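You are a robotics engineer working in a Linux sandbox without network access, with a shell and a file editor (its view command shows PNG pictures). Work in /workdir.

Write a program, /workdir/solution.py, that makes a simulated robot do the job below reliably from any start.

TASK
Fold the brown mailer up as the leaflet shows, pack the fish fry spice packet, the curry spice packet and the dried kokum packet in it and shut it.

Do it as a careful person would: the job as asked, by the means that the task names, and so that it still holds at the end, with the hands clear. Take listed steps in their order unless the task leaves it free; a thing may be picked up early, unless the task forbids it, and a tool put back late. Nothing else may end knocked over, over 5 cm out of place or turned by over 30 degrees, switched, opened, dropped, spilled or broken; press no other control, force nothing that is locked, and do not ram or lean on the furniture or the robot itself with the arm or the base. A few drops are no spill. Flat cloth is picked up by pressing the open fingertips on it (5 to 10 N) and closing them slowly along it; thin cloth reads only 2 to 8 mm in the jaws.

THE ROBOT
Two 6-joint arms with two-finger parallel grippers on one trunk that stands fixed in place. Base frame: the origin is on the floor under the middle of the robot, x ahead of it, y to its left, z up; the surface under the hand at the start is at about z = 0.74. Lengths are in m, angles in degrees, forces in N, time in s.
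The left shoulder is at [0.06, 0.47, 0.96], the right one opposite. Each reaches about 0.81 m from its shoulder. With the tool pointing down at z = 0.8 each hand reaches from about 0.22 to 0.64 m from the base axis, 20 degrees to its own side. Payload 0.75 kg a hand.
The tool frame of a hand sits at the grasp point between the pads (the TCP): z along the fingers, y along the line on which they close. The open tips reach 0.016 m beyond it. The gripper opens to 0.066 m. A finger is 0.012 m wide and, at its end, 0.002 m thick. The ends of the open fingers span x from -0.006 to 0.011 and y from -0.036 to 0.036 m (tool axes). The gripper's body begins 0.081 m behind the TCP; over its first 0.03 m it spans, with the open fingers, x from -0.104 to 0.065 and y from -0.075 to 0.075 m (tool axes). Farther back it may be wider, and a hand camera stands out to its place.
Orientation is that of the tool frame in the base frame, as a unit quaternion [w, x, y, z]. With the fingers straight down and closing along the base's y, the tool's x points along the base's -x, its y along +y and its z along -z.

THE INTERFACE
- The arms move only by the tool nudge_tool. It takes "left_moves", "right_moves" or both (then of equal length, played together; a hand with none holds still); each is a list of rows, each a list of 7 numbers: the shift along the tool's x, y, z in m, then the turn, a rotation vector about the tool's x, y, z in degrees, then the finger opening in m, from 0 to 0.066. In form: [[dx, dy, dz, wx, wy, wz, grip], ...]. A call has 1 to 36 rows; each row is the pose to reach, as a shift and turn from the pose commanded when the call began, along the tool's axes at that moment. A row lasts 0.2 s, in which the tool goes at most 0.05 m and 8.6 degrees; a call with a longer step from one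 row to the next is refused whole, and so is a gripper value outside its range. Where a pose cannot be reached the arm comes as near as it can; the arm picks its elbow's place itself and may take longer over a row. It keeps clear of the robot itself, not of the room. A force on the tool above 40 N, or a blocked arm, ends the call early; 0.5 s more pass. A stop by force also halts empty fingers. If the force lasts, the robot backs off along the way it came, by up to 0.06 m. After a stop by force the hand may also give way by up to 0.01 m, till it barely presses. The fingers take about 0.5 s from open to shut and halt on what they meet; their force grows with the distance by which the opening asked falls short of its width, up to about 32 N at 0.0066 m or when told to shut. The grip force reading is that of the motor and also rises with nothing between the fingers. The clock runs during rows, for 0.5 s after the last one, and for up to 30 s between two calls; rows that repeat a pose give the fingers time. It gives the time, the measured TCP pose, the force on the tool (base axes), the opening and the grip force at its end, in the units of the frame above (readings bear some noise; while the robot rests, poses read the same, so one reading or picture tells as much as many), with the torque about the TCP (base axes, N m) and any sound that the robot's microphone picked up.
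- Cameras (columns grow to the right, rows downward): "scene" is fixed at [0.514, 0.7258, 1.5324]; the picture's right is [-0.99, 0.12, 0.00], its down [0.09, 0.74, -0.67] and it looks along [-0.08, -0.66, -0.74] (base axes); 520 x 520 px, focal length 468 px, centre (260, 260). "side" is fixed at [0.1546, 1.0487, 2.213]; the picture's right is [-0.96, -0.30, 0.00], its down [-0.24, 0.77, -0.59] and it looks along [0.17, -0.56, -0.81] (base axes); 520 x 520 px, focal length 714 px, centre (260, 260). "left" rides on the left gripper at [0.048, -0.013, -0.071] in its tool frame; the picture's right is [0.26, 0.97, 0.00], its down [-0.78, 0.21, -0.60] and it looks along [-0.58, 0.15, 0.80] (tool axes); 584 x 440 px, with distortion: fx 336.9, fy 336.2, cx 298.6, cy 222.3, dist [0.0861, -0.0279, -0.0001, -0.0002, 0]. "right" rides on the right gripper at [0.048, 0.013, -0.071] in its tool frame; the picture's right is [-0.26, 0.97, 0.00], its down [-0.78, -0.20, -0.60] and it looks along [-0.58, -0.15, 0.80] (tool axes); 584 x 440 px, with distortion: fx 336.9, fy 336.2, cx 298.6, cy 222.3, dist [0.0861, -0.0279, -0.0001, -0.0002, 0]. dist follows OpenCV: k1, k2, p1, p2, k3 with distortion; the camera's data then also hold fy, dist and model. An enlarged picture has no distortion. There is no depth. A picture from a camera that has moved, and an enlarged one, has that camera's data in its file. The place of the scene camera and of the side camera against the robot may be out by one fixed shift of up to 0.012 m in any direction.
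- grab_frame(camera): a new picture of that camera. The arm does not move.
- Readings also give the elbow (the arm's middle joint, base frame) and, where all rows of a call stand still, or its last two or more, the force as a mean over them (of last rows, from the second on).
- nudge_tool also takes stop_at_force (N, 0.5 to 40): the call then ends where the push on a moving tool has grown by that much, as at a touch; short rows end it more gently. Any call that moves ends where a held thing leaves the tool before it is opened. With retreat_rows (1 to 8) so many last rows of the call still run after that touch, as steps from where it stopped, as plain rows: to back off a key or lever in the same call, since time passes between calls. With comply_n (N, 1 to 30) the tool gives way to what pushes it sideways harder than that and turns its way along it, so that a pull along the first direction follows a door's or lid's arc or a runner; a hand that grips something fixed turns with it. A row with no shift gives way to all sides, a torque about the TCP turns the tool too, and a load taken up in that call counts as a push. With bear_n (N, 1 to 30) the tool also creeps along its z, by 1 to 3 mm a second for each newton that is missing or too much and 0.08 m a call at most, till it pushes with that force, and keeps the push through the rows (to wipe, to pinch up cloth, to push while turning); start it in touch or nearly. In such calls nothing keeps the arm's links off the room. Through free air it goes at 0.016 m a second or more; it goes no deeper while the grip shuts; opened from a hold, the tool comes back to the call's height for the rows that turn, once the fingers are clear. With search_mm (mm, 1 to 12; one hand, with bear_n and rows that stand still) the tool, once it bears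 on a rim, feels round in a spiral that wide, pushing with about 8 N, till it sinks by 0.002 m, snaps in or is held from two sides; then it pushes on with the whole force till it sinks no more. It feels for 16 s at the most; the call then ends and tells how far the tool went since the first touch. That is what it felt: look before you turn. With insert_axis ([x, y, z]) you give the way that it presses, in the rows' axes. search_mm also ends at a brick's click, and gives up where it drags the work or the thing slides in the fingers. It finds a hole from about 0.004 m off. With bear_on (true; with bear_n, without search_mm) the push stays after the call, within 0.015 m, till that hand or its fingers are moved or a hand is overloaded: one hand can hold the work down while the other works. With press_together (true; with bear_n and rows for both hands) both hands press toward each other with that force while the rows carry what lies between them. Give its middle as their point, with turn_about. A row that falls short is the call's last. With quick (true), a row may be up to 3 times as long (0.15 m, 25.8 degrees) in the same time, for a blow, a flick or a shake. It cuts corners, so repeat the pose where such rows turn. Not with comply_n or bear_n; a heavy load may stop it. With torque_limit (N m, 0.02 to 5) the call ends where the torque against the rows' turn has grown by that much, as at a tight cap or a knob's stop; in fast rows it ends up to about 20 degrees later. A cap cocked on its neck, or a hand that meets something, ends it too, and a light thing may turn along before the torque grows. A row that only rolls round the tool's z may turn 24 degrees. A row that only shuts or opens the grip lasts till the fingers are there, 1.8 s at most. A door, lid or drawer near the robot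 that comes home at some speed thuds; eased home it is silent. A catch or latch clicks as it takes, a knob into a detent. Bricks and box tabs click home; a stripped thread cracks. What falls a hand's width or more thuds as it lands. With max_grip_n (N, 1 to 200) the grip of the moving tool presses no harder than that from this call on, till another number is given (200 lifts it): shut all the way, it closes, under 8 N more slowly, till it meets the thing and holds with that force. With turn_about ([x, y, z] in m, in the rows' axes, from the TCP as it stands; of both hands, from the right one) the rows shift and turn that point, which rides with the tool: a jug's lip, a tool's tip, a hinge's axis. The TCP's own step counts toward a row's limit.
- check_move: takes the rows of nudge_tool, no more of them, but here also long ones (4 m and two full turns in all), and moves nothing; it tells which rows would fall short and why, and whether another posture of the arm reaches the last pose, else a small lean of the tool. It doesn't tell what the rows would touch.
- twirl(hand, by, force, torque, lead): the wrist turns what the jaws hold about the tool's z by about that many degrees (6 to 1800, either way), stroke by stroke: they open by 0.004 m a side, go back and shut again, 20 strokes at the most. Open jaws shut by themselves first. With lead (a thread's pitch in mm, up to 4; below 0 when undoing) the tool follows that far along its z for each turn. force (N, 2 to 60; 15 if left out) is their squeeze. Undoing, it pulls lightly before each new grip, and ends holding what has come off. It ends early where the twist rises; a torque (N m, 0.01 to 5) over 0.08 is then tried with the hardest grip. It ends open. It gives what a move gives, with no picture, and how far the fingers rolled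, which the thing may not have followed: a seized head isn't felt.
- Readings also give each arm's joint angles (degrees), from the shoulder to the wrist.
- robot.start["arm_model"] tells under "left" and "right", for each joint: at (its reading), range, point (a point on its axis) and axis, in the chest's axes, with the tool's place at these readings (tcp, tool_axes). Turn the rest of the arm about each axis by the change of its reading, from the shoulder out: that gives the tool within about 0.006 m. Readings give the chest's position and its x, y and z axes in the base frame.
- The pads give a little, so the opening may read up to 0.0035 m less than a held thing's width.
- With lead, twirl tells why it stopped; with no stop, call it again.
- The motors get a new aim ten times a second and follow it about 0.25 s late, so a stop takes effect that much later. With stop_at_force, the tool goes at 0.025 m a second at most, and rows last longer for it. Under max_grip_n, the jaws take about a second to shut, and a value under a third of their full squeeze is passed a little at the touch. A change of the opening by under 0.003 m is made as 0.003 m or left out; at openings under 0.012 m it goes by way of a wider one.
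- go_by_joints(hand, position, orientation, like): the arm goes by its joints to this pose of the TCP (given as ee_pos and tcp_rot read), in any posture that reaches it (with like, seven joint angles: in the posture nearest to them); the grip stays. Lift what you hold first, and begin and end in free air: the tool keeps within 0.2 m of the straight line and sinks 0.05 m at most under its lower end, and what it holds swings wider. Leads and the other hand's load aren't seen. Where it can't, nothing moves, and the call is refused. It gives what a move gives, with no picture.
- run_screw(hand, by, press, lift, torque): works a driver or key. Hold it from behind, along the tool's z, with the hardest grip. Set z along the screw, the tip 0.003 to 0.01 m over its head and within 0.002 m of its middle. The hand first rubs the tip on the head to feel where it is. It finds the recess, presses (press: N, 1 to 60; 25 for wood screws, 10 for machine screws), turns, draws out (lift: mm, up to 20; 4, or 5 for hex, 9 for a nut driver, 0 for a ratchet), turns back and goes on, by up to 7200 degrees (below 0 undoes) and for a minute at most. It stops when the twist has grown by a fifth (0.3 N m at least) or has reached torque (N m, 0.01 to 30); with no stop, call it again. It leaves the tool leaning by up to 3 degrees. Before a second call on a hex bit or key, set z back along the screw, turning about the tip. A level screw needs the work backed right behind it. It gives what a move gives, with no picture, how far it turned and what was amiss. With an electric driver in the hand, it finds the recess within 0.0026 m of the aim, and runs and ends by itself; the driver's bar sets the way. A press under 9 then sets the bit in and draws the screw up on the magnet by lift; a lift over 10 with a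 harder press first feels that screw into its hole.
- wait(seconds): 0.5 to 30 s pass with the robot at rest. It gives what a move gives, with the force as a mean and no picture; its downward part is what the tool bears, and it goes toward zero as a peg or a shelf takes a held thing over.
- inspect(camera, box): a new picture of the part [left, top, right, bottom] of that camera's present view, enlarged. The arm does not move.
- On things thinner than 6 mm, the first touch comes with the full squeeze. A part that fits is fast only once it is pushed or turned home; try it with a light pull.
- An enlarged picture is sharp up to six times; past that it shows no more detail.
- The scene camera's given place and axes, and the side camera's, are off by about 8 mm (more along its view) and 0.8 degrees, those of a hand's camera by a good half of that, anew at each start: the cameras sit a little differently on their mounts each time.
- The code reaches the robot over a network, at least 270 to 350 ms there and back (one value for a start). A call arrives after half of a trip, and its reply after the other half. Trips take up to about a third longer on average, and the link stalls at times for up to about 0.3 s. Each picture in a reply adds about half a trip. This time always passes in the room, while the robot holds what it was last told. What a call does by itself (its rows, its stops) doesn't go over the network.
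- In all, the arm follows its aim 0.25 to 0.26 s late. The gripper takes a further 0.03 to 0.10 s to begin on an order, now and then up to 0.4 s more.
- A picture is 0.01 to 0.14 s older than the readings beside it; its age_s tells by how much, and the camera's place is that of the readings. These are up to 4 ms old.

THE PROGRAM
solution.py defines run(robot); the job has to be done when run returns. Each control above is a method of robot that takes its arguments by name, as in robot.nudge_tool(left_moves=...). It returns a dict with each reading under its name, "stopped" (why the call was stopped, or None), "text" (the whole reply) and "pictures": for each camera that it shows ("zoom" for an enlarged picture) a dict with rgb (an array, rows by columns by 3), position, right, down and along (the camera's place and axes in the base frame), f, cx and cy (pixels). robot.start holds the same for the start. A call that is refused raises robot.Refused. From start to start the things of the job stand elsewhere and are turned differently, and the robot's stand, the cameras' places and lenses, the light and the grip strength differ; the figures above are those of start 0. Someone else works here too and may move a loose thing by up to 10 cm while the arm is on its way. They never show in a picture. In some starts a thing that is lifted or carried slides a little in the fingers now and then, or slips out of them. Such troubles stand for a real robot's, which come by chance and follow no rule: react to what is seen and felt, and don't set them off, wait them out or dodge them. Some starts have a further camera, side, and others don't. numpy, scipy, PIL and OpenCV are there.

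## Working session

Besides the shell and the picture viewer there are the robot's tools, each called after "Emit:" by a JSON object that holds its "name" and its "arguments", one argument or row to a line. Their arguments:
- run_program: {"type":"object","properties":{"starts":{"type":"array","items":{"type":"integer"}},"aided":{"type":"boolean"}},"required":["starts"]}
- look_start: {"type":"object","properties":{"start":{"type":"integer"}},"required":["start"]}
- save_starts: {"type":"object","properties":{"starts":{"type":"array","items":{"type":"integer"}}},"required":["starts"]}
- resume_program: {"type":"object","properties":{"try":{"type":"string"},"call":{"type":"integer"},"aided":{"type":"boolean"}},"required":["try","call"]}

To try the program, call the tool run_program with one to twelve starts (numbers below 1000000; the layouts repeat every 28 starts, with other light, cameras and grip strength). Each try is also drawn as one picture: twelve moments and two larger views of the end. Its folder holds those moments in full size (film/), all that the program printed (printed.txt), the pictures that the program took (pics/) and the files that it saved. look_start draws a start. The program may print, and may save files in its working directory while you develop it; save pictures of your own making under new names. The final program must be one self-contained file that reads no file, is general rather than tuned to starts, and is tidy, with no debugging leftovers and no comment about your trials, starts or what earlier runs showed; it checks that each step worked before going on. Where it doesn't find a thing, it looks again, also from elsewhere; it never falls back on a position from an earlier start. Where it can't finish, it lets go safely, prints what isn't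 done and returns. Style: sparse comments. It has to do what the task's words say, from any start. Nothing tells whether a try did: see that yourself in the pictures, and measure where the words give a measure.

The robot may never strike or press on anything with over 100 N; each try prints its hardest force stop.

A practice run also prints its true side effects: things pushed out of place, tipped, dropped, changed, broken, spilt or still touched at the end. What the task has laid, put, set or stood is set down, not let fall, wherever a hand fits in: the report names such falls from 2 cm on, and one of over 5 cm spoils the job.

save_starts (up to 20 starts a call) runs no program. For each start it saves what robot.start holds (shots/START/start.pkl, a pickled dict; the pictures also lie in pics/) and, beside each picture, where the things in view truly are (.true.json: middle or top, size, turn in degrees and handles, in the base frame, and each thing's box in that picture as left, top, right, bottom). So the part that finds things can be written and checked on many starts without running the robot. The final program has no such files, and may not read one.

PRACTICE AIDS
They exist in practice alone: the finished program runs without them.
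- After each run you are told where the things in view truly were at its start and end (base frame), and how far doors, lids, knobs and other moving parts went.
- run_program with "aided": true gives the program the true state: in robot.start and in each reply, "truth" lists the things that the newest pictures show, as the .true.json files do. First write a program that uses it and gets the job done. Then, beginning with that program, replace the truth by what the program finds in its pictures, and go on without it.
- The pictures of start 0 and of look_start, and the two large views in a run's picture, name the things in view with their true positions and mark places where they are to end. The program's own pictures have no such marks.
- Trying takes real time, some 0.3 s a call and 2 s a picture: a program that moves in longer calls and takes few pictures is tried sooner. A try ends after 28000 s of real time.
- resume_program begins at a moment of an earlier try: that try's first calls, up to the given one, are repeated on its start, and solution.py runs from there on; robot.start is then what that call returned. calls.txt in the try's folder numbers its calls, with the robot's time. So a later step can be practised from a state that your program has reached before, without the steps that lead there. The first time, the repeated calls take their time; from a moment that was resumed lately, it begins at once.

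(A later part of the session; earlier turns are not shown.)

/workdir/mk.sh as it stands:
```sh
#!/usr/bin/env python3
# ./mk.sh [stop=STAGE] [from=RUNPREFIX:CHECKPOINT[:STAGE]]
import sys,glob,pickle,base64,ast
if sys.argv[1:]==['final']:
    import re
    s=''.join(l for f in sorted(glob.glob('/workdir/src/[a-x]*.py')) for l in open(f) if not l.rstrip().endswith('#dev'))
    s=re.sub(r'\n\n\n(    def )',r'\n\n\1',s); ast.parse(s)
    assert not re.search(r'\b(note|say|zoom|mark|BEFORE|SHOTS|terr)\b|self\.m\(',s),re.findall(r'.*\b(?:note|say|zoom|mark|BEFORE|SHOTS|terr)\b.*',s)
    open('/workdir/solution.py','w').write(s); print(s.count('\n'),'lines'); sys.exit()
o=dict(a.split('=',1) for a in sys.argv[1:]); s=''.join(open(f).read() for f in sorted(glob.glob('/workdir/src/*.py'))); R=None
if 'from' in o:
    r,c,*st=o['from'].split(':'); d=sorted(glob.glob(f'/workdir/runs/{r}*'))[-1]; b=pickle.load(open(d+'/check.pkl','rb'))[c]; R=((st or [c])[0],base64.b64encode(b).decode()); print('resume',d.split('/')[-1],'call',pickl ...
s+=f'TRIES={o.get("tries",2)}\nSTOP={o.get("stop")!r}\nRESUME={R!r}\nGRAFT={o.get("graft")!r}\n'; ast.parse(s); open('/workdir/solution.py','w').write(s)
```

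Emit:
{"name": "resume_program", "arguments": {
  "try": "096_start152",
  "call": 127,
  "aided": true
}}

```text
start 152: the program ran to its end; ended at 324 s after 34 calls; force stops 0; side effects: spice mailer front is still touched; spice mailer left inner is still touched; picture: runs/099_start152/film.png
truly, at the start (base frame, m): brown mailer middle [0.257, 0.034, 0.741], turned -101.0 degrees; fish fry spice packet middle [0.495, -0.31, 0.752], turned 81.0 degrees; brown mailer inside top [0.261, 0.033, 0.743], turned -101.0 degrees; curry spice packet middle [0.402, -0.29, 0.752], turned 74.0 degrees; dried kokum packet middle [0.309, -0.271, 0.752], turned 80.0 degrees; brown mailer back wall middle [0.344, 0.016, 0.741], turned to -0.0 degrees (shut 90.0, open 0.0); brown mailer right back ear middle [0.318, -0.104, 0.741], turned to 0.0 degrees (shut 90.0, open 0.0); narrow parcel tray middle [0.402, -0.29, 0.745], turned 78.0 degrees; brown mailer right outer wall middle [0.23, -0.104, 0.741], turned to -0.0 degrees (shut 90.0, open 0.0); brown mailer front wall middle [0.171, 0.051, 0.741], turned to -0.0 degrees (shut 90.0, open 0.0); brown mailer right front ear middle [0.148, -0.07, 0.741], turned to -0.0 degrees (shut 90.0, open 0.0); brown mailer lid middle [0.428, -0.001, 0.741], turned to -0.0 degrees (shut 90.0, open 0.0); brown mailer right wall top middle [0.222, -0.143, 0.741], turned to 0.0 degrees (shut 90.0, open 0.0); brown mailer right lid wing middle [0.404, -0.117, 0.741], turned to 0.0 degrees (shut 90.0, open 0.0); brown mailer left back ear middle [0.366, 0.137, 0.741], turned to 0.0 degrees (shut 90.0, open 0.0); brown mailer left outer wall middle [0.285, 0.171, 0.741], turned to -0.0 degrees (shut 90.0, open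 0.0)
truly, at the end (base frame, m): brown mailer middle [0.386, 0.233, 0.741], turned -99.0 degrees; fish fry spice packet middle [0.495, -0.31, 0.752], turned 81.0 degrees; brown mailer inside top [0.39, 0.232, 0.743], turned -99.0 degrees; curry spice packet middle [0.402, -0.29, 0.752], turned 74.0 degrees; dried kokum packet middle [0.31, -0.27, 0.752], turned 80.0 degrees; brown mailer left inner wall middle [0.398, 0.318, 0.788], turned to 133.3 degrees (shut 90.0, open 0.0); brown mailer left front ear middle [0.372, 0.336, 0.777], turned to 89.7 degrees (shut 90.0, open 0.0); brown mailer left outer wall middle [0.401, 0.335, 0.778], turned to 90.1 degrees (shut 90.0, open 0.0); brown mailer left wall top middle [0.401, 0.333, 0.818], turned to 23.6 degrees (shut 90.0, open 0.0); brown mailer left back ear middle [0.43, 0.327, 0.777], turned to 89.7 degrees (shut 90.0, open 0.0); brown mailer right front ear middle [0.316, 0.119, 0.776], turned to -0.8 degrees (shut 90.0, open 0.0); brown mailer front wall middle [0.335, 0.241, 0.778], turned to 89.9 degrees (shut 90.0, open 0.0); brown mailer right outer wall middle [0.365, 0.094, 0.742], turned to 0.2 degrees (shut 90.0, open 0.0); brown mailer back wall middle [0.438, 0.225, 0.778], turned to 88.6 degrees (shut 90.0, open 0.0); brown mailer left lid wing middle [0.487, 0.338, 0.852], turned to -3.9 degrees (shut 90.0, open 0.0); brown mailer right back ear middle [0.434, 0.107, 0.776], turned to -39.2 degrees (shut 90.0, open 0.0)
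truly, parts that move: brown mailer back wall turns from 90 (shut) to 0 (open) degrees: -0 at the start, -0 to 159.5 on the way, 88.6 at the end; brown mailer right back ear turns from 90 (shut) to 0 (open) degrees: 0 at the start, -72 to 0.9 on the way, -39.2 at the end; brown mailer right outer wall turns from 90 (shut) to 0 (open) degrees: -0 at the start, -0 to 2.3 on the way, 0.2 at the end; brown mailer front wall turns from 90 (shut) to 0 (open) degrees: -0 at the start, -0 to 137.8 on the way, 89.9 at the end; brown mailer right front ear turns from 90 (shut) to 0 (open) degrees: -0 at the start, -8.6 to 1.2 on the way, -0.8 at the end; brown mailer lid turns from 90 (shut) to 0 (open) degrees: -0 at the start, -66.9 to 1.3 on the way, -35.6 at the end; brown mailer right wall top turns from 90 (shut) to 0 (open) degrees: 0 at the start, -0.3 to 1.8 on the way, 0.9 at the end; brown mailer right lid wing turns from 90 (shut) to 0 (open) degrees: 0 at the start, -10.7 to 1.2 on the way, -0.6 at the end
tip left [-34. 199. 142.] F [0. 0. 2.] w 0.0659
tip right [  38. -180.   70.] F [ 2.  3. -2.] w 0.0
truth 383 234 -1 -8/0 lfe=6 lwing=-4 rbe=-39
```

```bash
cd /workdir && grep -v '^tip' runs/099_start152/notes.txt | cut -c1-170 | head -24; ./mk.sh tries=4 stop=left_latch from=097_start152:hold_front:back_wall graft="j.folded.add('lfe'); j.scene.expect(8,lbe=-30,rbe=-30,lfe=90); j.scene.expect_pose((*tframe()[0][:2],tframe()[1]),.01,3); j.doubts={}; j.take_stock()"
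```

```text
truth 383 234 -1 -8/0 lfe=6 lwing=-4 rbe=-39
117 256s >> hold_front
jump left True [ 1. -1. -1.]
120 look l 165/m162 10 1 0.5 front=78 back=83 lid=-36 tuck=-3 lfe=9(6) lbe=-42 lwing=-6(-4)? rbe=-29(-39)?
jump right True [ 0.  6. 24.]
124 front pinched 2.2 | 383 235 0 -7/1 back=81 front=88 lfe=6 rbe=-39
126 look l 156 11 0 -0.2 front=89(90) back=82(81) lid=-37 lfe=6(6) lbe=-42 lwing=-6? rbe=-28(-39)?
126 267s >> left_ears
129 flap pinched 3.5 | 385 233 0 -8/0 back=81 front=90 lbe=-40 lfe=172 rbe=-39
130 flap free | 385 234 0 -8/0 back=81 front=90 lbe=-40 lfe=94 rbe=-39
132 look l 128 10 1 -0.1 front=91(90) back=82(81) lid=-36 lfe=97(94) lbe=-43 lwing=-6(-4)? rbe=-16(-39)
135 flap pinched 3.2 | 385 233 -1 -8/0 back=88 front=90 lbe=172 lfe=94 lwing=-7 rbe=-39
136 flap free | 385 233 -1 -8/0 back=89 front=90 lbe=94 lfe=94 lwing=-4 rbe=-39
138 look l 130 11 1 -0.2 front=90(90) back=90(89) lid=-36(-36) tuck=-3? lfe=96(94) lbe=92 lwing=-4(-4)? rfe=5(-1) rbe=-16(-39)
138 294s >> left_side
140 look l 45/35/30/31/136/142/143 11 -1 -0.3 front=90(90) back=90(89) lid=-35(-36) tuck=-4? lfe=95(94) lbe=91 lin=4(1)? lwing=-5 rfe=5(-1)? rbe=-20(-39)
145 pried -8.1/0.8 -0.1/0.6 23.7/47.8 | 385 233 0 -8/0 back=89 front=90 lbe=94 lfe=94 lin=32 ltop=16 rbe=-39
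148 look l 63/66/62 10 -1 -0.7 front=90(90) back=90(89) lid=-40(-36) tuck=-5? lfe=95(94) lbe=91 ltop=6? lin=10(12)? lwing=-10 rfe=5(-1)? rbe=-21(-39)?
151 rolled | 386 233 -1 -9/0 back=89 front=90 lbe=90 lfe=90 lin=133 lout=90 ltop=24 lwing=-4 rbe=-39
151 323s >> left_latch
resume 097_start152 call 117
```

Emit:
{"name": "resume_program", "arguments": {
  "try": "096_start152",
  "call": 230,
  "aided": true
}}

```text
start 152: the program ran to its end; ended at 554 s after 44 calls; force stops 0; side effects: spice mailer front is still touched; spice mailer left inner is still touched; picture: runs/100_start152/film.png
truly, at the start (base frame, m): brown mailer middle [0.257, 0.034, 0.741], turned -101.0 degrees; fish fry spice packet middle [0.495, -0.31, 0.752], turned 81.0 degrees; brown mailer inside top [0.261, 0.033, 0.743], turned -101.0 degrees; curry spice packet middle [0.402, -0.29, 0.752], turned 74.0 degrees; dried kokum packet middle [0.309, -0.271, 0.752], turned 80.0 degrees; brown mailer back wall middle [0.344, 0.016, 0.741], turned to -0.0 degrees (shut 90.0, open 0.0); brown mailer right back ear middle [0.318, -0.104, 0.741], turned to 0.0 degrees (shut 90.0, open 0.0); narrow parcel tray middle [0.402, -0.29, 0.745], turned 78.0 degrees; brown mailer right outer wall middle [0.23, -0.104, 0.741], turned to -0.0 degrees (shut 90.0, open 0.0); brown mailer front wall middle [0.171, 0.051, 0.741], turned to -0.0 degrees (shut 90.0, open 0.0); brown mailer right front ear middle [0.148, -0.07, 0.741], turned to -0.0 degrees (shut 90.0, open 0.0); brown mailer lid middle [0.428, -0.001, 0.741], turned to -0.0 degrees (shut 90.0, open 0.0); brown mailer right wall top middle [0.222, -0.143, 0.741], turned to 0.0 degrees (shut 90.0, open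 0.0); brown mailer right lid wing middle [0.404, -0.117, 0.741], turned to 0.0 degrees (shut 90.0, open 0.0); brown mailer left back ear middle [0.366, 0.137, 0.741], turned to 0.0 degrees (shut 90.0, open 0.0); brown mailer left outer wall middle [0.285, 0.171, 0.741], turned to -0.0 degrees (shut 90.0, open 0.0)
truly, at the end (base frame, m): brown mailer middle [0.385, 0.235, 0.741], turned -97.0 degrees; fish fry spice packet middle [0.495, -0.31, 0.752], turned 81.0 degrees; brown mailer inside top [0.389, 0.235, 0.743], turned -97.0 degrees; curry spice packet middle [0.402, -0.29, 0.752], turned 74.0 degrees; dried kokum packet middle [0.31, -0.27, 0.752], turned 80.0 degrees; brown mailer left front ear middle [0.369, 0.338, 0.777], turned to 89.5 degrees (shut 90.0, open 0.0); brown mailer left inner wall middle [0.396, 0.322, 0.787], turned to 130.6 degrees (shut 90.0, open 0.0); brown mailer left outer wall middle [0.398, 0.338, 0.778], turned to 90.0 degrees (shut 90.0, open 0.0); brown mailer left wall top middle [0.397, 0.336, 0.818], turned to 27.8 degrees (shut 90.0, open 0.0); brown mailer left back ear middle [0.427, 0.331, 0.777], turned to 89.7 degrees (shut 90.0, open 0.0); brown mailer right front ear middle [0.319, 0.12, 0.776], turned to -0.5 degrees (shut 90.0, open 0.0); brown mailer front wall middle [0.334, 0.242, 0.778], turned to 89.7 degrees (shut 90.0, open 0.0); brown mailer right outer wall middle [0.368, 0.096, 0.742], turned to 0.2 degrees (shut 90.0, open 0.0); brown mailer back wall middle [0.437, 0.229, 0.778], turned to 88.2 degrees (shut 90.0, open 0.0); brown mailer left lid wing middle [0.484, 0.343, 0.852], turned to -3.9 degrees (shut 90.0, open 0.0); brown mailer right back ear middle [0.435, 0.109, 0.776], turned to -31.9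 degrees (shut 90.0, open 0.0)
truly, parts that move: brown mailer back wall turns from 90 (shut) to 0 (open) degrees: -0 at the start, -0 to 88.6 on the way, 88.2 at the end; brown mailer right back ear turns from 90 (shut) to 0 (open) degrees: 0 at the start, -39.3 to 0 on the way, -31.9 at the end; brown mailer right outer wall turns from 90 (shut) to 0 (open) degrees: -0 at the start, -0 to 0.2 on the way, 0.2 at the end; brown mailer front wall turns from 90 (shut) to 0 (open) degrees: -0 at the start, -0 to 90.1 on the way, 89.7 at the end; brown mailer right front ear turns from 90 (shut) to 0 (open) degrees: -0 at the start, -0.8 to -0 on the way, -0.5 at the end; brown mailer lid turns from 90 (shut) to 0 (open) degrees: -0 at the start, -35.4 to -0 on the way, -35.4 at the end; brown mailer right wall top turns from 90 (shut) to 0 (open) degrees: 0 at the start, -0.1 to 1.1 on the way, -0.1 at the end; brown mailer right lid wing turns from 90 (shut) to 0 (open) degrees: 0 at the start, -0.6 to 0 on the way, -0.5 at the end
tip left [-62. 181. 206.] F [-2.  0.  0.] w 0.0659
tip right [ -33. -434.  220.] F [1. 2. 0.] w 0.0656
truth 457 183 -1 -17/0 back=80 front=78 lbe=-35 lfe=89 lid=-35 lwing=-4
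```

```bash
cd /workdir && cp -r src old/src_101 && ./mk.sh final && awk 'length>120{print FILENAME": "FNR": "length}' solution.py; cp solution.py old/final_101_untested.py; ./mk.sh tries=4
```

```text
1738 lines
```

Emit:
{"name": "run_program", "arguments": {
  "starts": [161,162,163,164,165,166,167,168,169,170,171,172],
  "aided": true
}}

```text
start 161: the program ran to its end; ended at 710 s after 358 calls; force stops 0; side effects: none; picture: runs/101_start161/film.png
truly, at the start (base frame, m): brown mailer middle [0.273, 0.084, 0.741], turned -72.0 degrees; fish fry spice packet middle [0.565, -0.291, 0.752], turned 119.0 degrees; brown mailer inside top [0.277, 0.085, 0.743], turned -72.0 degrees; curry spice packet middle [0.479, -0.332, 0.752], turned 112.0 degrees; dried kokum packet middle [0.394, -0.374, 0.752], turned 118.0 degrees; brown mailer right back ear middle [0.394, -0.005, 0.741], turned to 0.0 degrees (shut 90.0, open 0.0); brown mailer right outer wall middle [0.317, -0.049, 0.741], turned to -0.0 degrees (shut 90.0, open 0.0); brown mailer back wall middle [0.357, 0.112, 0.741], turned to -0.0 degrees (shut 90.0, open 0.0); brown mailer right wall top middle [0.33, -0.087, 0.741], turned to 0.0 degrees (shut 90.0, open 0.0); brown mailer right lid wing middle [0.475, 0.026, 0.741], turned to 0.0 degrees (shut 90.0, open 0.0); brown mailer right inner wall middle [0.342, -0.124, 0.741], turned to 0.0 degrees (shut 90.0, open 0.0); brown mailer right front ear middle [0.23, -0.06, 0.741], turned to -0.0 degrees (shut 90.0, open 0.0); brown mailer lid middle [0.439, 0.139, 0.741], turned to -0.0 degrees (shut 90.0, open 0.0); narrow parcel tray middle [0.479, -0.332, 0.745], turned 116.0 degrees; brown mailer front wall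 middle [0.19, 0.057, 0.741], turned to -0.0 degrees (shut 90.0, open 0.0); brown mailer left back ear middle [0.317, 0.228, 0.741], turned to 0.0 degrees (shut 90.0, open 0.0)
truly, at the end (base frame, m): brown mailer middle [0.321, 0.117, 0.741], turned -88.0 degrees; fish fry spice packet middle [0.32, 0.126, 0.751], turned 93.0 degrees; brown mailer inside top [0.325, 0.118, 0.743], turned -88.0 degrees; curry spice packet middle [0.319, 0.12, 0.767], turned 91.0 degrees; dried kokum packet middle [0.32, 0.118, 0.783], turned 91.0 degrees; brown mailer left wall top middle [0.318, 0.218, 0.814], turned to 91.2 degrees (shut 90.0, open 0.0); brown mailer left outer wall middle [0.318, 0.221, 0.778], turned to 89.6 degrees (shut 90.0, open 0.0); brown mailer left lid wing middle [0.321, 0.208, 0.786], turned to 92.8 degrees (shut 90.0, open 0.0); brown mailer left front ear middle [0.289, 0.217, 0.777], turned to 89.5 degrees (shut 90.0, open 0.0); brown mailer left inner wall middle [0.318, 0.214, 0.779], turned to 88.2 degrees (shut 90.0, open 0.0); brown mailer left back ear middle [0.346, 0.218, 0.776], turned to 89.5 degrees (shut 90.0, open 0.0); brown mailer right wall top middle [0.324, 0.017, 0.814], turned to 93.0 degrees (shut 90.0, open 0.0); brown mailer right outer wall middle [0.324, 0.014, 0.778], turned to 89.6 degrees (shut 90.0, open 0.0); brown mailer right front ear middle [0.295, 0.017, 0.777], turned to 89.5 degrees (shut 90.0, open 0.0); brown mailer right inner wall middle [0.324, 0.021, 0.779], turned to 86.5 degrees (shut 90.0, open 0.0); brown mailer right lid wing middle [0.326, 0.027, 0.786], turned to 93.3 degrees (shut 90.0, open 0.0)
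truly, parts that move: brown mailer right back ear turns from 90 (shut) to 0 (open) degrees: 0 at the start, -44.3 to 172 on the way, 89.5 at the end; brown mailer right outer wall turns from 90 (shut) to 0 (open) degrees: -0 at the start, -0.3 to 90.3 on the way, 89.6 at the end; brown mailer back wall turns from 90 (shut) to 0 (open) degrees: -0 at the start, -0 to 151.2 on the way, 91 at the end; brown mailer right wall top turns from 90 (shut) to 0 (open) degrees: 0 at the start, -0.1 to 99.1 on the way, 93 at the end; brown mailer right lid wing turns from 90 (shut) to 0 (open) degrees: 0 at the start, -1.6 to 172 on the way, 93.3 at the end; brown mailer right inner wall turns from 90 (shut) to 0 (open) degrees: 0 at the start, 0 to 110.5 on the way, 86.5 at the end; brown mailer right front ear turns from 90 (shut) to 0 (open) degrees: -0 at the start, -10.7 to 172 on the way, 89.5 at the end; brown mailer lid turns from 90 (shut) to 0 (open) degrees: -0 at the start, -61 to 91.5 on the way, 91.4 at the end

start 162: the program ran to its end; ended at 702 s after 367 calls; force stops 0; side effects: none; picture: runs/101_start162/film.png
truly, at the start (base frame, m): brown mailer middle [0.32, 0.203, 0.741], turned -82.0 degrees; fish fry spice packet middle [0.513, -0.182, 0.752], turned 93.0 degrees; brown mailer inside top [0.324, 0.204, 0.743], turned -82.0 degrees; curry spice packet middle [0.418, -0.182, 0.752], turned 86.0 degrees; dried kokum packet middle [0.323, -0.182, 0.752], turned 92.0 degrees; brown mailer right outer wall middle [0.339, 0.065, 0.741], turned to -0.0 degrees (shut 90.0, open 0.0); brown mailer front wall middle [0.233, 0.192, 0.741], turned to -0.0 degrees (shut 90.0, open 0.0); brown mailer right front ear middle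 [0.251, 0.07, 0.741], turned to -0.0 degrees (shut 90.0, open 0.0); brown mailer back wall middle [0.408, 0.215, 0.741], turned to -0.0 degrees (shut 90.0, open 0.0); brown mailer right inner wall middle [0.349, -0.013, 0.741], turned to 0.0 degrees (shut 90.0, open 0.0); brown mailer right back ear middle [0.422, 0.093, 0.741], turned to 0.0 degrees (shut 90.0, open 0.0); brown mailer right wall top middle [0.344, 0.025, 0.741], turned to 0.0 degrees (shut 90.0, open 0.0); narrow parcel tray middle [0.418, -0.182, 0.745], turned 90.0 degrees; brown mailer left front ear middle [0.219, 0.314, 0.741], turned to -0.0 degrees (shut 90.0, open 0.0); brown mailer lid middle [0.493, 0.226, 0.741], turned to -0.0 degrees (shut 90.0, open 0.0); brown mailer left outer wall middle [0.302, 0.342, 0.741], turned to -0.0 degrees (shut 90.0, open 0.0)
truly, at the end (base frame, m): brown mailer middle [0.321, 0.109, 0.741], turned -87.0 degrees; fish fry spice packet middle [0.321, 0.119, 0.751], turned 95.0 degrees; brown mailer inside top [0.325, 0.11, 0.743], turned -87.0 degrees; curry spice packet middle [0.321, 0.111, 0.767], turned 94.0 degrees; dried kokum packet middle [0.32, 0.113, 0.783], turned 93.0 degrees; brown mailer left wall top middle [0.315, 0.209, 0.814], turned to 91.8 degrees (shut 90.0, open 0.0); brown mailer left outer wall middle [0.315, 0.213, 0.778], turned to 89.6 degrees (shut 90.0, open 0.0); brown mailer left lid wing middle [0.318, 0.2, 0.786], turned to 92.5 degrees (shut 90.0, open 0.0); brown mailer left front ear middle [0.286, 0.208, 0.777], turned to 89.5 degrees (shut 90.0, open 0.0); narrow parcel tray middle [0.418, -0.181, 0.745], turned 90.0 degrees; brown mailer left inner wall middle [0.315, 0.206, 0.779], turned to 87.6 degrees (shut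 90.0, open 0.0); brown mailer left back ear middle [0.343, 0.211, 0.776], turned to 89.5 degrees (shut 90.0, open 0.0); brown mailer right wall top middle [0.327, 0.009, 0.814], turned to 93.7 degrees (shut 90.0, open 0.0); brown mailer right outer wall middle [0.327, 0.006, 0.778], turned to 89.6 degrees (shut 90.0, open 0.0); brown mailer right front ear middle [0.298, 0.008, 0.777], turned to 89.5 degrees (shut 90.0, open 0.0); brown mailer right inner wall middle [0.327, 0.013, 0.778], turned to 85.7 degrees (shut 90.0, open 0.0)
truly, parts that move: brown mailer right outer wall turns from 90 (shut) to 0 (open) degrees: -0 at the start, -0.2 to 90.3 on the way, 89.6 at the end; brown mailer front wall turns from 90 (shut) to 0 (open) degrees: -0 at the start, -0 to 136.6 on the way, 89.3 at the end; brown mailer right front ear turns from 90 (shut) to 0 (open) degrees: -0 at the start, -10.8 to 172 on the way, 89.5 at the end; brown mailer back wall turns from 90 (shut) to 0 (open) degrees: -0 at the start, -0 to 151.2 on the way, 91 at the end; brown mailer right inner wall turns from 90 (shut) to 0 (open) degrees: 0 at the start, 0 to 110.4 on the way, 85.7 at the end; brown mailer right back ear turns from 90 (shut) to 0 (open) degrees: 0 at the start, -44.6 to 172 on the way, 89.5 at the end; brown mailer right wall top turns from 90 (shut) to 0 (open) degrees: 0 at the start, -0.2 to 99 on the way, 93.7 at the end; brown mailer left front ear turns from 90 (shut) to 0 (open) degrees: -0 at the start, -3.6 to 172 on the way, 89.5 at the end

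start 163: the program ran to its end; ended at 714 s after 361 calls; force stops 0; side effects: none; picture: runs/101_start163/film.png
truly, at the start (base frame, m): brown mailer middle [0.397, 0.313, 0.741], turned -111.0 degrees; fish fry spice packet middle [0.327, -0.259, 0.752], turned 6.0 degrees; brown mailer inside top [0.4, 0.312, 0.743], turned -111.0 degrees; curry spice packet middle [0.322, -0.164, 0.752], turned -1.0 degrees; dried kokum packet middle [0.317, -0.069, 0.752], turned 5.0 degrees; brown mailer back wall middle [0.479, 0.282, 0.741], turned to -0.0 degrees (shut 90.0, open 0.0); brown mailer right outer wall middle [0.347, 0.183, 0.741], turned to -0.0 degrees (shut 90.0, open 0.0); brown mailer right back ear middle [0.434, 0.168, 0.741], turned to 0.0 degrees (shut 90.0, open 0.0); brown mailer front wall middle [0.315, 0.345, 0.741], turned to -0.0 degrees (shut 90.0, open 0.0); brown mailer right front ear middle [0.272, 0.23, 0.741], turned to -0.0 degrees (shut 90.0, open 0.0); brown mailer right wall top middle [0.332, 0.145, 0.741], turned to 0.0 degrees (shut 90.0, open 0.0); brown mailer lid middle [0.56, 0.251, 0.741], turned to -0.0 degrees (shut 90.0, open 0.0); narrow parcel tray middle [0.322, -0.164, 0.745], turned 3.0 degrees; brown mailer left back ear middle [0.521, 0.397, 0.741], turned to 0.0 degrees (shut 90.0, open 0.0); brown mailer left outer wall middle [0.446, 0.444, 0.741], turned to -0.0 degrees (shut 90.0, open 0.0); brown mailer right lid wing middle [0.516, 0.141, 0.741], turned to 0.0 degrees (shut 90.0, open 0.0)
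truly, at the end (base frame, m): brown mailer middle [0.315, 0.107, 0.741], turned -88.0 degrees; fish fry spice packet middle [0.312, 0.113, 0.751], turned 93.0 degrees; brown mailer inside top [0.319, 0.107, 0.743], turned -88.0 degrees; curry spice packet middle [0.316, 0.109, 0.767], turned -88.0 degrees; dried kokum packet middle [0.314, 0.112, 0.783], turned 91.0 degrees; brown mailer left wall top middle [0.312, 0.207, 0.815], turned to 90.3 degrees (shut 90.0, open 0.0); narrow parcel tray middle [0.323, -0.174, 0.745], turned 1.0 degrees; brown mailer left outer wall middle [0.312, 0.211, 0.778], turned to 89.6 degrees (shut 90.0, open 0.0); brown mailer left lid wing middle [0.314, 0.198, 0.786], turned to 93.3 degrees (shut 90.0, open 0.0); brown mailer left inner wall middle [0.312, 0.204, 0.779], turned to 89.1 degrees (shut 90.0, open 0.0); brown mailer left front ear middle [0.283, 0.206, 0.777], turned to 89.5 degrees (shut 90.0, open 0.0); brown mailer left back ear middle [0.34, 0.208, 0.776], turned to 89.5 degrees (shut 90.0, open 0.0); brown mailer right wall top middle [0.319, 0.007, 0.814], turned to 93.3 degrees (shut 90.0, open 0.0); brown mailer right outer wall middle [0.319, 0.004, 0.778], turned to 89.6 degrees (shut 90.0, open 0.0); brown mailer right lid wing middle [0.321, 0.017, 0.786], turned to 92.6 degrees (shut 90.0, open 0.0); brown mailer right inner wall middle [0.319, 0.011, 0.779], turned to 86.2 degrees (shut 90.0, open 0.0)
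truly, parts that move: brown mailer back wall turns from 90 (shut) to 0 (open) degrees: -0 at the start, -0 to 151.1 on the way, 91 at the end; brown mailer right outer wall turns from 90 (shut) to 0 (open) degrees: -0 at the start, -0.4 to 90.3 on the way, 89.6 at the end; brown mailer right back ear turns from 90 (shut) to 0 (open) degrees: 0 at the start, -43.9 to 172 on the way, 89.5 at the end; brown mailer front wall turns from 90 (shut) to 0 (open) degrees: -0 at the start, -0 to 138.4 on the way, 89.3 at the end; brown mailer right front ear turns from 90 (shut) to 0 (open) degrees: -0 at the start, -8.1 to 172 on the way, 89.5 at the end; brown mailer right wall top turns from 90 (shut) to 0 (open) degrees: 0 at the start, -0.1 to 99.2 on the way, 93.3 at the end; brown mailer lid turns from 90 (shut) to 0 (open) degrees: -0 at the start, -62.1 to 91.5 on the way, 91.4 at the end; brown mailer left back ear turns from 90 (shut) to 0 (open) degrees: 0 at the start, -37.4 to 172 on the way, 89.5 at the end

start 164: the program ran to its end; ended at 716 s after 377 calls; force stops 0; side effects: none; picture: runs/101_start164/film.png
truly, at the start (base frame, m): brown mailer middle [0.358, 0.204, 0.741], turned -54.0 degrees; fish fry spice packet middle [0.406, -0.256, 0.752], turned -100.0 degrees; brown mailer inside top [0.361, 0.206, 0.743], turned -54.0 degrees; curry spice packet middle [0.498, -0.277, 0.752], turned -107.0 degrees; dried kokum packet middle [0.591, -0.298, 0.752], turned -101.0 degrees; brown mailer front wall middle [0.287, 0.153, 0.741], turned to -0.0 degrees (shut 90.0, open 0.0); brown mailer right front ear middle [0.36, 0.054, 0.741], turned to -0.0 degrees (shut 90.0, open 0.0); brown mailer right outer wall middle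 [0.44, 0.091, 0.741], turned to -0.0 degrees (shut 90.0, open 0.0); brown mailer right wall top middle [0.463, 0.058, 0.741], turned to 0.0 degrees (shut 90.0, open 0.0); brown mailer back wall middle [0.429, 0.256, 0.741], turned to -0.0 degrees (shut 90.0, open 0.0); brown mailer left front ear middle [0.216, 0.253, 0.741], turned to -0.0 degrees (shut 90.0, open 0.0); brown mailer right back ear middle [0.5, 0.155, 0.741], turned to 0.0 degrees (shut 90.0, open 0.0); brown mailer right inner wall middle [0.486, 0.027, 0.741], turned to 0.0 degrees (shut 90.0, open 0.0); brown mailer left outer wall middle [0.276, 0.318, 0.741], turned to -0.0 degrees (shut 90.0, open 0.0); brown mailer left back ear middle [0.356, 0.354, 0.741], turned to 0.0 degrees (shut 90.0, open 0.0); brown mailer left wall top middle [0.253, 0.35, 0.741], turned to 0.0 degrees (shut 90.0, open 0.0)
truly, at the end (base frame, m): brown mailer middle [0.317, 0.118, 0.741], turned -87.0 degrees; fish fry spice packet middle [0.316, 0.124, 0.751], turned -86.0 degrees; brown mailer inside top [0.321, 0.118, 0.743], turned -87.0 degrees; curry spice packet middle [0.316, 0.115, 0.767], turned -86.0 degrees; dried kokum packet middle [0.316, 0.118, 0.783], turned -87.0 degrees; brown mailer left wall top middle [0.313, 0.218, 0.814], turned to 92.0 degrees (shut 90.0, open 0.0); brown mailer left outer wall middle [0.313, 0.221, 0.778], turned to 89.6 degrees (shut 90.0, open 0.0); brown mailer left lid wing middle [0.315, 0.208, 0.786], turned to 92.8 degrees (shut 90.0, open 0.0); brown mailer left inner wall middle [0.313, 0.214, 0.779], turned to 87.4 degrees (shut 90.0, open 0.0); brown mailer left front ear middle [0.284, 0.216, 0.777], turned to 89.5 degrees (shut 90.0, open 0.0); brown mailer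 left back ear middle [0.341, 0.219, 0.776], turned to 89.5 degrees (shut 90.0, open 0.0); brown mailer right wall top middle [0.322, 0.017, 0.814], turned to 93.3 degrees (shut 90.0, open 0.0); brown mailer right outer wall middle [0.322, 0.014, 0.778], turned to 89.6 degrees (shut 90.0, open 0.0); brown mailer lid middle [0.318, 0.118, 0.812], turned to 91.4 degrees (shut 90.0, open 0.0); brown mailer right front ear middle [0.293, 0.016, 0.777], turned to 89.5 degrees (shut 90.0, open 0.0); narrow parcel tray middle [0.498, -0.277, 0.745], turned -103.0 degrees
truly, parts that move: brown mailer front wall turns from 90 (shut) to 0 (open) degrees: -0 at the start, -0 to 128.4 on the way, 89.3 at the end; brown mailer right front ear turns from 90 (shut) to 0 (open) degrees: -0 at the start, -1.4 to 172 on the way, 89.5 at the end; brown mailer right outer wall turns from 90 (shut) to 0 (open) degrees: -0 at the start, -0.3 to 90.4 on the way, 89.6 at the end; brown mailer right wall top turns from 90 (shut) to 0 (open) degrees: 0 at the start, -0.2 to 99.1 on the way, 93.3 at the end; brown mailer back wall turns from 90 (shut) to 0 (open) degrees: -0 at the start, -0 to 150.8 on the way, 91 at the end; brown mailer left front ear turns from 90 (shut) to 0 (open) degrees: -0 at the start, -0.1 to 172 on the way, 89.5 at the end; brown mailer right back ear turns from 90 (shut) to 0 (open) degrees: 0 at the start, -42.9 to 172 on the way, 89.5 at the end; brown mailer right inner wall turns from 90 (shut) to 0 (open) degrees: 0 at the start, 0 to 109.7 on the way, 85.9 at the end

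start 165: the program ran to its end; ended at 745 s after 375 calls; force stops 0; side effects: none; picture: runs/101_start165/film.png
truly, at the start (base frame, m): brown mailer middle [0.376, 0.14, 0.741], turned -62.0 degrees; fish fry spice packet middle [0.651, -0.174, 0.752], turned 126.0 degrees; brown mailer inside top [0.379, 0.142, 0.743], turned -62.0 degrees; curry spice packet middle [0.571, -0.226, 0.752], turned 119.0 degrees; dried kokum packet middle [0.492, -0.278, 0.752], turned 125.0 degrees; brown mailer front wall middle [0.298, 0.099, 0.741], turned to -0.0 degrees (shut 90.0, open 0.0); brown mailer left front ear middle [0.241, 0.208, 0.741], turned to -0.0 degrees (shut 90.0, open 0.0); brown mailer back wall middle [0.453, 0.182, 0.741], turned to -0.0 degrees (shut 90.0, open 0.0); brown mailer left outer wall middle [0.31, 0.264, 0.741], turned to -0.0 degrees (shut 90.0, open 0.0); brown mailer right front ear middle [0.357, -0.009, 0.741], turned to -0.0 degrees (shut 90.0, open 0.0); brown mailer right outer wall middle [0.441, 0.017, 0.741], turned to -0.0 degrees (shut 90.0, open 0.0); brown mailer left back ear middle [0.394, 0.289, 0.741], turned to 0.0 degrees (shut 90.0, open 0.0); brown mailer left wall top middle [0.291, 0.299, 0.741], turned to 0.0 degrees (shut 90.0, open 0.0); brown mailer right back ear middle [0.51, 0.073, 0.741], turned to 0.0 degrees (shut 90.0, open 0.0); brown mailer right wall top middle [0.46, -0.018, 0.741], turned to 0.0 degrees (shut 90.0, open 0.0); brown mailer left inner wall middle [0.273, 0.333, 0.741], turned to 0.0 degrees (shut 90.0, open 0.0)
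truly, at the end (base frame, m): brown mailer middle [0.325, 0.108, 0.741], turned -88.0 degrees; fish fry spice packet middle [0.323, 0.109, 0.783], turned 91.0 degrees; brown mailer inside top [0.329, 0.109, 0.743], turned -88.0 degrees; curry spice packet middle [0.322, 0.117, 0.751], turned 94.0 degrees; dried kokum packet middle [0.324, 0.104, 0.767], turned 91.0 degrees; brown mailer left wall top middle [0.321, 0.209, 0.814], turned to 91.4 degrees (shut 90.0, open 0.0); brown mailer left outer wall middle [0.321, 0.212, 0.778], turned to 89.6 degrees (shut 90.0, open 0.0); brown mailer left lid wing middle [0.324, 0.199, 0.786], turned to 93.9 degrees (shut 90.0, open 0.0); brown mailer left front ear middle [0.292, 0.207, 0.777], turned to 89.5 degrees (shut 90.0, open 0.0); brown mailer left inner wall middle [0.321, 0.205, 0.779], turned to 88.1 degrees (shut 90.0, open 0.0); brown mailer left back ear middle [0.349, 0.21, 0.776], turned to 89.5 degrees (shut 90.0, open 0.0); brown mailer right wall top middle [0.329, 0.008, 0.814], turned to 93.0 degrees (shut 90.0, open 0.0); brown mailer right outer wall middle [0.329, 0.005, 0.778], turned to 89.6 degrees (shut 90.0, open 0.0); brown mailer right front ear middle [0.3, 0.007, 0.777], turned to 89.5 degrees (shut 90.0, open 0.0); brown mailer right inner wall middle [0.328, 0.012, 0.779], turned to 86.4 degrees (shut 90.0, open 0.0); brown mailer right lid wing middle [0.331, 0.018, 0.786], turned to 93.2 degrees (shut 90.0, open 0.0)
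truly, parts that move: brown mailer front wall turns from 90 (shut) to 0 (open) degrees: -0 at the start, -0 to 134.4 on the way, 89.3 at the end; brown mailer left front ear turns from 90 (shut) to 0 (open) degrees: -0 at the start, -0 to 172 on the way, 89.5 at the end; brown mailer back wall turns from 90 (shut) to 0 (open) degrees: -0 at the start, -0 to 152.1 on the way, 91 at the end; brown mailer left outer wall turns from 90 (shut) to 0 (open) degrees: -0 at the start, -0 to 90.4 on the way, 89.6 at the end; brown mailer right front ear turns from 90 (shut) to 0 (open) degrees: -0 at the start, -20.1 to 172 on the way, 89.5 at the end; brown mailer right outer wall turns from 90 (shut) to 0 (open) degrees: -0 at the start, -0.1 to 90.3 on the way, 89.6 at the end; brown mailer left back ear turns from 90 (shut) to 0 (open) degrees: 0 at the start, -41.9 to 172 on the way, 89.5 at the end; brown mailer left wall top turns from 90 (shut) to 0 (open) degrees: 0 at the start, 0 to 95.2 on the way, 91.4 at the end

start 166: the program ran to its end; ended at 705 s after 349 calls; force stops 0; side effects: none; picture: runs/101_start166/film.png
truly, at the start (base frame, m): brown mailer middle [0.324, 0.173, 0.741], turned -98.0 degrees; fish fry spice packet middle [0.337, -0.356, 0.752], turned -23.0 degrees; brown mailer inside top [0.328, 0.172, 0.743], turned -98.0 degrees; curry spice packet middle [0.378, -0.27, 0.752], turned -30.0 degrees; dried kokum packet middle [0.419, -0.184, 0.752], turned -24.0 degrees; brown mailer right outer wall middle [0.306, 0.034, 0.741], turned to -0.0 degrees (shut 90.0, open 0.0); brown mailer right back ear middle [0.394, 0.04, 0.741], turned to 0.0 degrees (shut 90.0, open 0.0); brown mailer right wall top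 middle [0.301, -0.006, 0.741], turned to 0.0 degrees (shut 90.0, open 0.0); narrow parcel tray middle [0.378, -0.27, 0.745], turned -26.0 degrees; brown mailer back wall middle [0.412, 0.161, 0.741], turned to -0.0 degrees (shut 90.0, open 0.0); brown mailer right inner wall middle [0.295, -0.044, 0.741], turned to 0.0 degrees (shut 90.0, open 0.0); brown mailer right front ear middle [0.222, 0.062, 0.741], turned to -0.0 degrees (shut 90.0, open 0.0); brown mailer right lid wing middle [0.481, 0.032, 0.741], turned to 0.0 degrees (shut 90.0, open 0.0); brown mailer front wall middle [0.237, 0.184, 0.741], turned to -0.0 degrees (shut 90.0, open 0.0); brown mailer lid middle [0.497, 0.15, 0.741], turned to -0.0 degrees (shut 90.0, open 0.0); brown mailer left back ear middle [0.426, 0.283, 0.741], turned to 0.0 degrees (shut 90.0, open 0.0)
truly, at the end (base frame, m): brown mailer middle [0.325, 0.112, 0.741], turned -87.0 degrees; fish fry spice packet middle [0.325, 0.121, 0.751], turned 95.0 degrees; brown mailer inside top [0.329, 0.112, 0.743], turned -87.0 degrees; curry spice packet middle [0.325, 0.12, 0.767], turned -87.0 degrees; brown mailer left wall top middle [0.32, 0.212, 0.814], turned to 91.8 degrees (shut 90.0, open 0.0); narrow parcel tray middle [0.378, -0.27, 0.745], turned -26.0 degrees; brown mailer left outer wall middle [0.319, 0.216, 0.778], turned to 89.6 degrees (shut 90.0, open 0.0); brown mailer left lid wing middle [0.323, 0.203, 0.786], turned to 92.8 degrees (shut 90.0, open 0.0); brown mailer left front ear middle [0.291, 0.211, 0.777], turned to 89.5 degrees (shut 90.0, open 0.0); brown mailer left inner wall middle [0.32, 0.208, 0.779], turned to 87.7 degrees (shut 90.0, open 0.0); brown mailer left back ear middle [0.348, 0.214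, 0.776], turned to 89.5 degrees (shut 90.0, open 0.0); brown mailer right wall top middle [0.331, 0.012, 0.814], turned to 94.0 degrees (shut 90.0, open 0.0); brown mailer right outer wall middle [0.331, 0.009, 0.778], turned to 89.6 degrees (shut 90.0, open 0.0); brown mailer right inner wall middle [0.33, 0.016, 0.778], turned to 85.5 degrees (shut 90.0, open 0.0); brown mailer right lid wing middle [0.332, 0.023, 0.786], turned to 94.4 degrees (shut 90.0, open 0.0); brown mailer right back ear middle [0.359, 0.014, 0.776], turned to 89.5 degrees (shut 90.0, open 0.0)
truly, parts that move: brown mailer right outer wall turns from 90 (shut) to 0 (open) degrees: -0 at the start, -0.4 to 90.3 on the way, 89.6 at the end; brown mailer right back ear turns from 90 (shut) to 0 (open) degrees: 0 at the start, -44.6 to 172 on the way, 89.5 at the end; brown mailer right wall top turns from 90 (shut) to 0 (open) degrees: 0 at the start, -0.2 to 98.9 on the way, 94 at the end; brown mailer back wall turns from 90 (shut) to 0 (open) degrees: -0 at the start, -0 to 151.2 on the way, 91 at the end; brown mailer right inner wall turns from 90 (shut) to 0 (open) degrees: 0 at the start, 0 to 110.7 on the way, 85.5 at the end; brown mailer right front ear turns from 90 (shut) to 0 (open) degrees: -0 at the start, -12.1 to 172 on the way, 89.5 at the end; brown mailer right lid wing turns from 90 (shut) to 0 (open) degrees: 0 at the start, -1.1 to 172 on the way, 94.4 at the end; brown mailer front wall turns from 90 (shut) to 0 (open) degrees: -0 at the start, -0 to 134.2 on the way, 89.3 at the end

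start 167: the program ran to its end; ended at 685 s after 354 calls; force stops 0; side effects: none; picture: runs/101_start167/film.png
truly, at the start (base frame, m): brown mailer middle [0.289, 0.238, 0.741], turned -93.0 degrees; fish fry spice packet middle [0.343, -0.127, 0.752], turned -162.0 degrees; brown mailer inside top [0.293, 0.238, 0.743], turned -93.0 degrees; curry spice packet middle [0.368, -0.218, 0.752], turned -169.0 degrees; dried kokum packet middle [0.392, -0.31, 0.752], turned -163.0 degrees; narrow parcel tray middle [0.368, -0.218, 0.745], turned -165.0 degrees; brown mailer back wall middle [0.377, 0.234, 0.741], turned to -0.0 degrees (shut 90.0, open 0.0); brown mailer right back ear middle [0.369, 0.111, 0.741], turned to 0.0 degrees (shut 90.0, open 0.0); brown mailer lid middle [0.463, 0.229, 0.741], turned to -0.0 degrees (shut 90.0, open 0.0); brown mailer right lid wing middle [0.456, 0.111, 0.741], turned to 0.0 degrees (shut 90.0, open 0.0); brown mailer right outer wall middle [0.281, 0.099, 0.741], turned to -0.0 degrees (shut 90.0, open 0.0); brown mailer right wall top middle [0.279, 0.059, 0.741], turned to 0.0 degrees (shut 90.0, open 0.0); brown mailer tuck flap middle [0.545, 0.225, 0.741], turned to -0.0 degrees (shut 90.0, open 0.0); brown mailer left back ear middle [0.381, 0.357, 0.741], turned to 0.0 degrees (shut 90.0, open 0.0); brown mailer right inner wall middle [0.277, 0.02, 0.741], turned to 0.0 degrees (shut 90.0, open 0.0); brown mailer front wall middle [0.201, 0.243, 0.741], turned to -0.0 degrees (shut 90.0, open 0.0)
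truly, at the end (base frame, m): brown mailer middle [0.324, 0.119, 0.741], turned -86.0 degrees; fish fry spice packet middle [0.322, 0.119, 0.751], turned -87.0 degrees; brown mailer inside top [0.328, 0.119, 0.743], turned -86.0 degrees; curry spice packet middle [0.325, 0.11, 0.767], turned 93.0 degrees; dried kokum packet middle [0.325, 0.116, 0.783], turned -86.0 degrees; brown mailer left wall top middle [0.318, 0.219, 0.814], turned to 91.5 degrees (shut 90.0, open 0.0); narrow parcel tray middle [0.368, -0.218, 0.745], turned -165.0 degrees; brown mailer left outer wall middle [0.318, 0.222, 0.778], turned to 89.6 degrees (shut 90.0, open 0.0); brown mailer left lid wing middle [0.321, 0.21, 0.786], turned to 92.8 degrees (shut 90.0, open 0.0); brown mailer left front ear middle [0.289, 0.217, 0.777], turned to 89.5 degrees (shut 90.0, open 0.0); brown mailer left inner wall middle [0.318, 0.215, 0.779], turned to 88.0 degrees (shut 90.0, open 0.0); brown mailer left back ear middle [0.346, 0.221, 0.776], turned to 89.5 degrees (shut 90.0, open 0.0); brown mailer right wall top middle [0.331, 0.019, 0.814], turned to 93.8 degrees (shut 90.0, open 0.0); brown mailer right outer wall middle [0.331, 0.016, 0.778], turned to 89.6 degrees (shut 90.0, open 0.0); brown mailer right front ear middle [0.302, 0.017, 0.777], turned to 89.5 degrees (shut 90.0, open 0.0); brown mailer right inner wall middle [0.33, 0.023, 0.778], turned to 85.6 degrees (shut 90.0, open 0.0)
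truly, parts that move: brown mailer back wall turns from 90 (shut) to 0 (open) degrees: -0 at the start, -0 to 150.9 on the way, 91 at the end; brown mailer right back ear turns from 90 (shut) to 0 (open) degrees: 0 at the start, -43.2 to 172 on the way, 89.5 at the end; brown mailer lid turns from 90 (shut) to 0 (open) degrees: -0 at the start, -61.5 to 91.5 on the way, 91.4 at the end; brown mailer right lid wing turns from 90 (shut) to 0 (open) degrees: 0 at the start, -2.2 to 172 on the way, 93.4 at the end; brown mailer right outer wall turns from 90 (shut) to 0 (open) degrees: -0 at the start, -0.1 to 90.4 on the way, 89.6 at the end; brown mailer right wall top turns from 90 (shut) to 0 (open) degrees: 0 at the start, -0.1 to 98.5 on the way, 93.8 at the end; brown mailer tuck flap turns from 90 (shut) to 0 (open) degrees: -0 at the start, -3.4 to 128.4 on the way, 88.3 at the end; brown mailer left back ear turns from 90 (shut) to 0 (open) degrees: 0 at the start, -37.7 to 172 on the way, 89.5 at the end

start 168: the program ran to its end; ended at 485 s after 274 calls; force stops 0; side effects: spice mailer left side is still touched; spice mailer left inner is still touched; picture: runs/101_start168/film.png
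truly, at the start (base frame, m): brown mailer middle [0.381, 0.212, 0.741], turned -76.0 degrees; fish fry spice packet middle [0.361, -0.252, 0.752], turned -93.0 degrees; brown mailer inside top [0.385, 0.213, 0.743], turned -76.0 degrees; curry spice packet middle [0.455, -0.262, 0.752], turned -100.0 degrees; dried kokum packet middle [0.55, -0.272, 0.752], turned -94.0 degrees; brown mailer right inner wall middle [0.435, 0.0, 0.741], turned to 0.0 degrees (shut 90.0, open 0.0); narrow parcel tray middle [0.455, -0.262, 0.745], turned -96.0 degrees; brown mailer right front ear middle [0.328, 0.071, 0.741], turned to -0.0 degrees (shut 90.0, open 0.0); brown mailer front wall middle [0.296, 0.19, 0.741], turned to -0.0 degrees (shut 90.0, open 0.0); brown mailer right wall top middle [0.425, 0.037, 0.741], turned to 0.0 degrees (shut 90.0, open 0.0); brown mailer right outer wall middle [0.416, 0.076, 0.741], turned to -0.0 degrees (shut 90.0, open 0.0); brown mailer left front ear middle [0.267, 0.309, 0.741], turned to -0.0 degrees (shut 90.0, open 0.0); brown mailer right back ear middle [0.495, 0.114, 0.741], turned to 0.0 degrees (shut 90.0, open 0.0); brown mailer back wall middle [0.467, 0.233, 0.741], turned to -0.0 degrees (shut 90.0, open 0.0); brown mailer left outer wall middle [0.347, 0.347, 0.741], turned to -0.0 degrees (shut 90.0, open 0.0); brown mailer left wall top middle [0.337, 0.386, 0.741], turned to 0.0 degrees (shut 90.0, open 0.0)
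truly, at the end (base frame, m): brown mailer middle [0.371, 0.24, 0.742], turned -94.0 degrees; fish fry spice packet middle [0.361, -0.252, 0.752], turned -93.0 degrees; brown mailer inside top [0.375, 0.24, 0.743], turned -94.0 degrees; curry spice packet middle [0.455, -0.262, 0.752], turned -100.0 degrees; dried kokum packet middle [0.55, -0.272, 0.752], turned -94.0 degrees; brown mailer left inner wall middle [0.377, 0.336, 0.78], turned to 96.0 degrees (shut 90.0, open 0.0); brown mailer left front ear middle [0.349, 0.342, 0.777], turned to 89.5 degrees (shut 90.0, open 0.0); brown mailer left wall top middle [0.377, 0.339, 0.815], turned to 84.4 degrees (shut 90.0, open 0.0); brown mailer left outer wall middle [0.378, 0.343, 0.778], turned to 89.9 degrees (shut 90.0, open 0.0); brown mailer left back ear middle [0.407, 0.338, 0.777], turned to 89.5 degrees (shut 90.0, open 0.0); brown mailer right front ear middle [0.311, 0.121, 0.777], turned to -0.6 degrees (shut 90.0, open 0.0); brown mailer front wall middle [0.319, 0.243, 0.778], turned to 89.9 degrees (shut 90.0, open 0.0); brown mailer left lid wing middle [0.46, 0.353, 0.854], turned to -3.2 degrees (shut 90.0, open 0.0); brown mailer right wall top middle [0.359, 0.06, 0.742], turned to 0.8 degrees (shut 90.0, open 0.0); brown mailer back wall middle [0.423, 0.236, 0.778], turned to 88.6 degrees (shut 90.0, open 0.0); brown mailer right inner wall middle [0.357, 0.021, 0.743], turned to 0.0 degrees (shut 90.0, open 0.0)
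truly, parts that move: brown mailer right inner wall turns from 90 (shut) to 0 (open) degrees: 0 at the start, 0 to 0.3 on the way, 0 at the end; brown mailer right front ear turns from 90 (shut) to 0 (open) degrees: -0 at the start, -8.4 to 0.1 on the way, -0.6 at the end; brown mailer front wall turns from 90 (shut) to 0 (open) degrees: -0 at the start, -0 to 139.2 on the way, 89.9 at the end; brown mailer right wall top turns from 90 (shut) to 0 (open) degrees: 0 at the start, -0.3 to 1.1 on the way, 0.8 at the end; brown mailer right outer wall turns from 90 (shut) to 0 (open) degrees: -0 at the start, -0 to 2.4 on the way, 0.3 at the end; brown mailer left front ear turns from 90 (shut) to 0 (open) degrees: -0 at the start, -10.5 to 172 on the way, 89.5 at the end; brown mailer right back ear turns from 90 (shut) to 0 (open) degrees: 0 at the start, -43.4 to 0.6 on the way, -21.6 at the end; brown mailer back wall turns from 90 (shut) to 0 (open) degrees: -0 at the start, -0 to 150.9 on the way, 88.6 at the end
TROUBLE a move was refused: it found no way there; nothing moved
TROUBLE a move was refused: it found no way there; nothing moved
TROUBLE a move was refused: it found no way there; nothing moved
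TROUBLE a move was refused: it found no way there; nothing moved
TROUBLE a move was refused: it found no way there; nothing moved
FAILED Trouble('a move was refused: it found no way there; nothing moved')

start 169: the program ran to its end; ended at 740 s after 367 calls; force stops 0; side effects: none; picture: runs/101_start169/film.png
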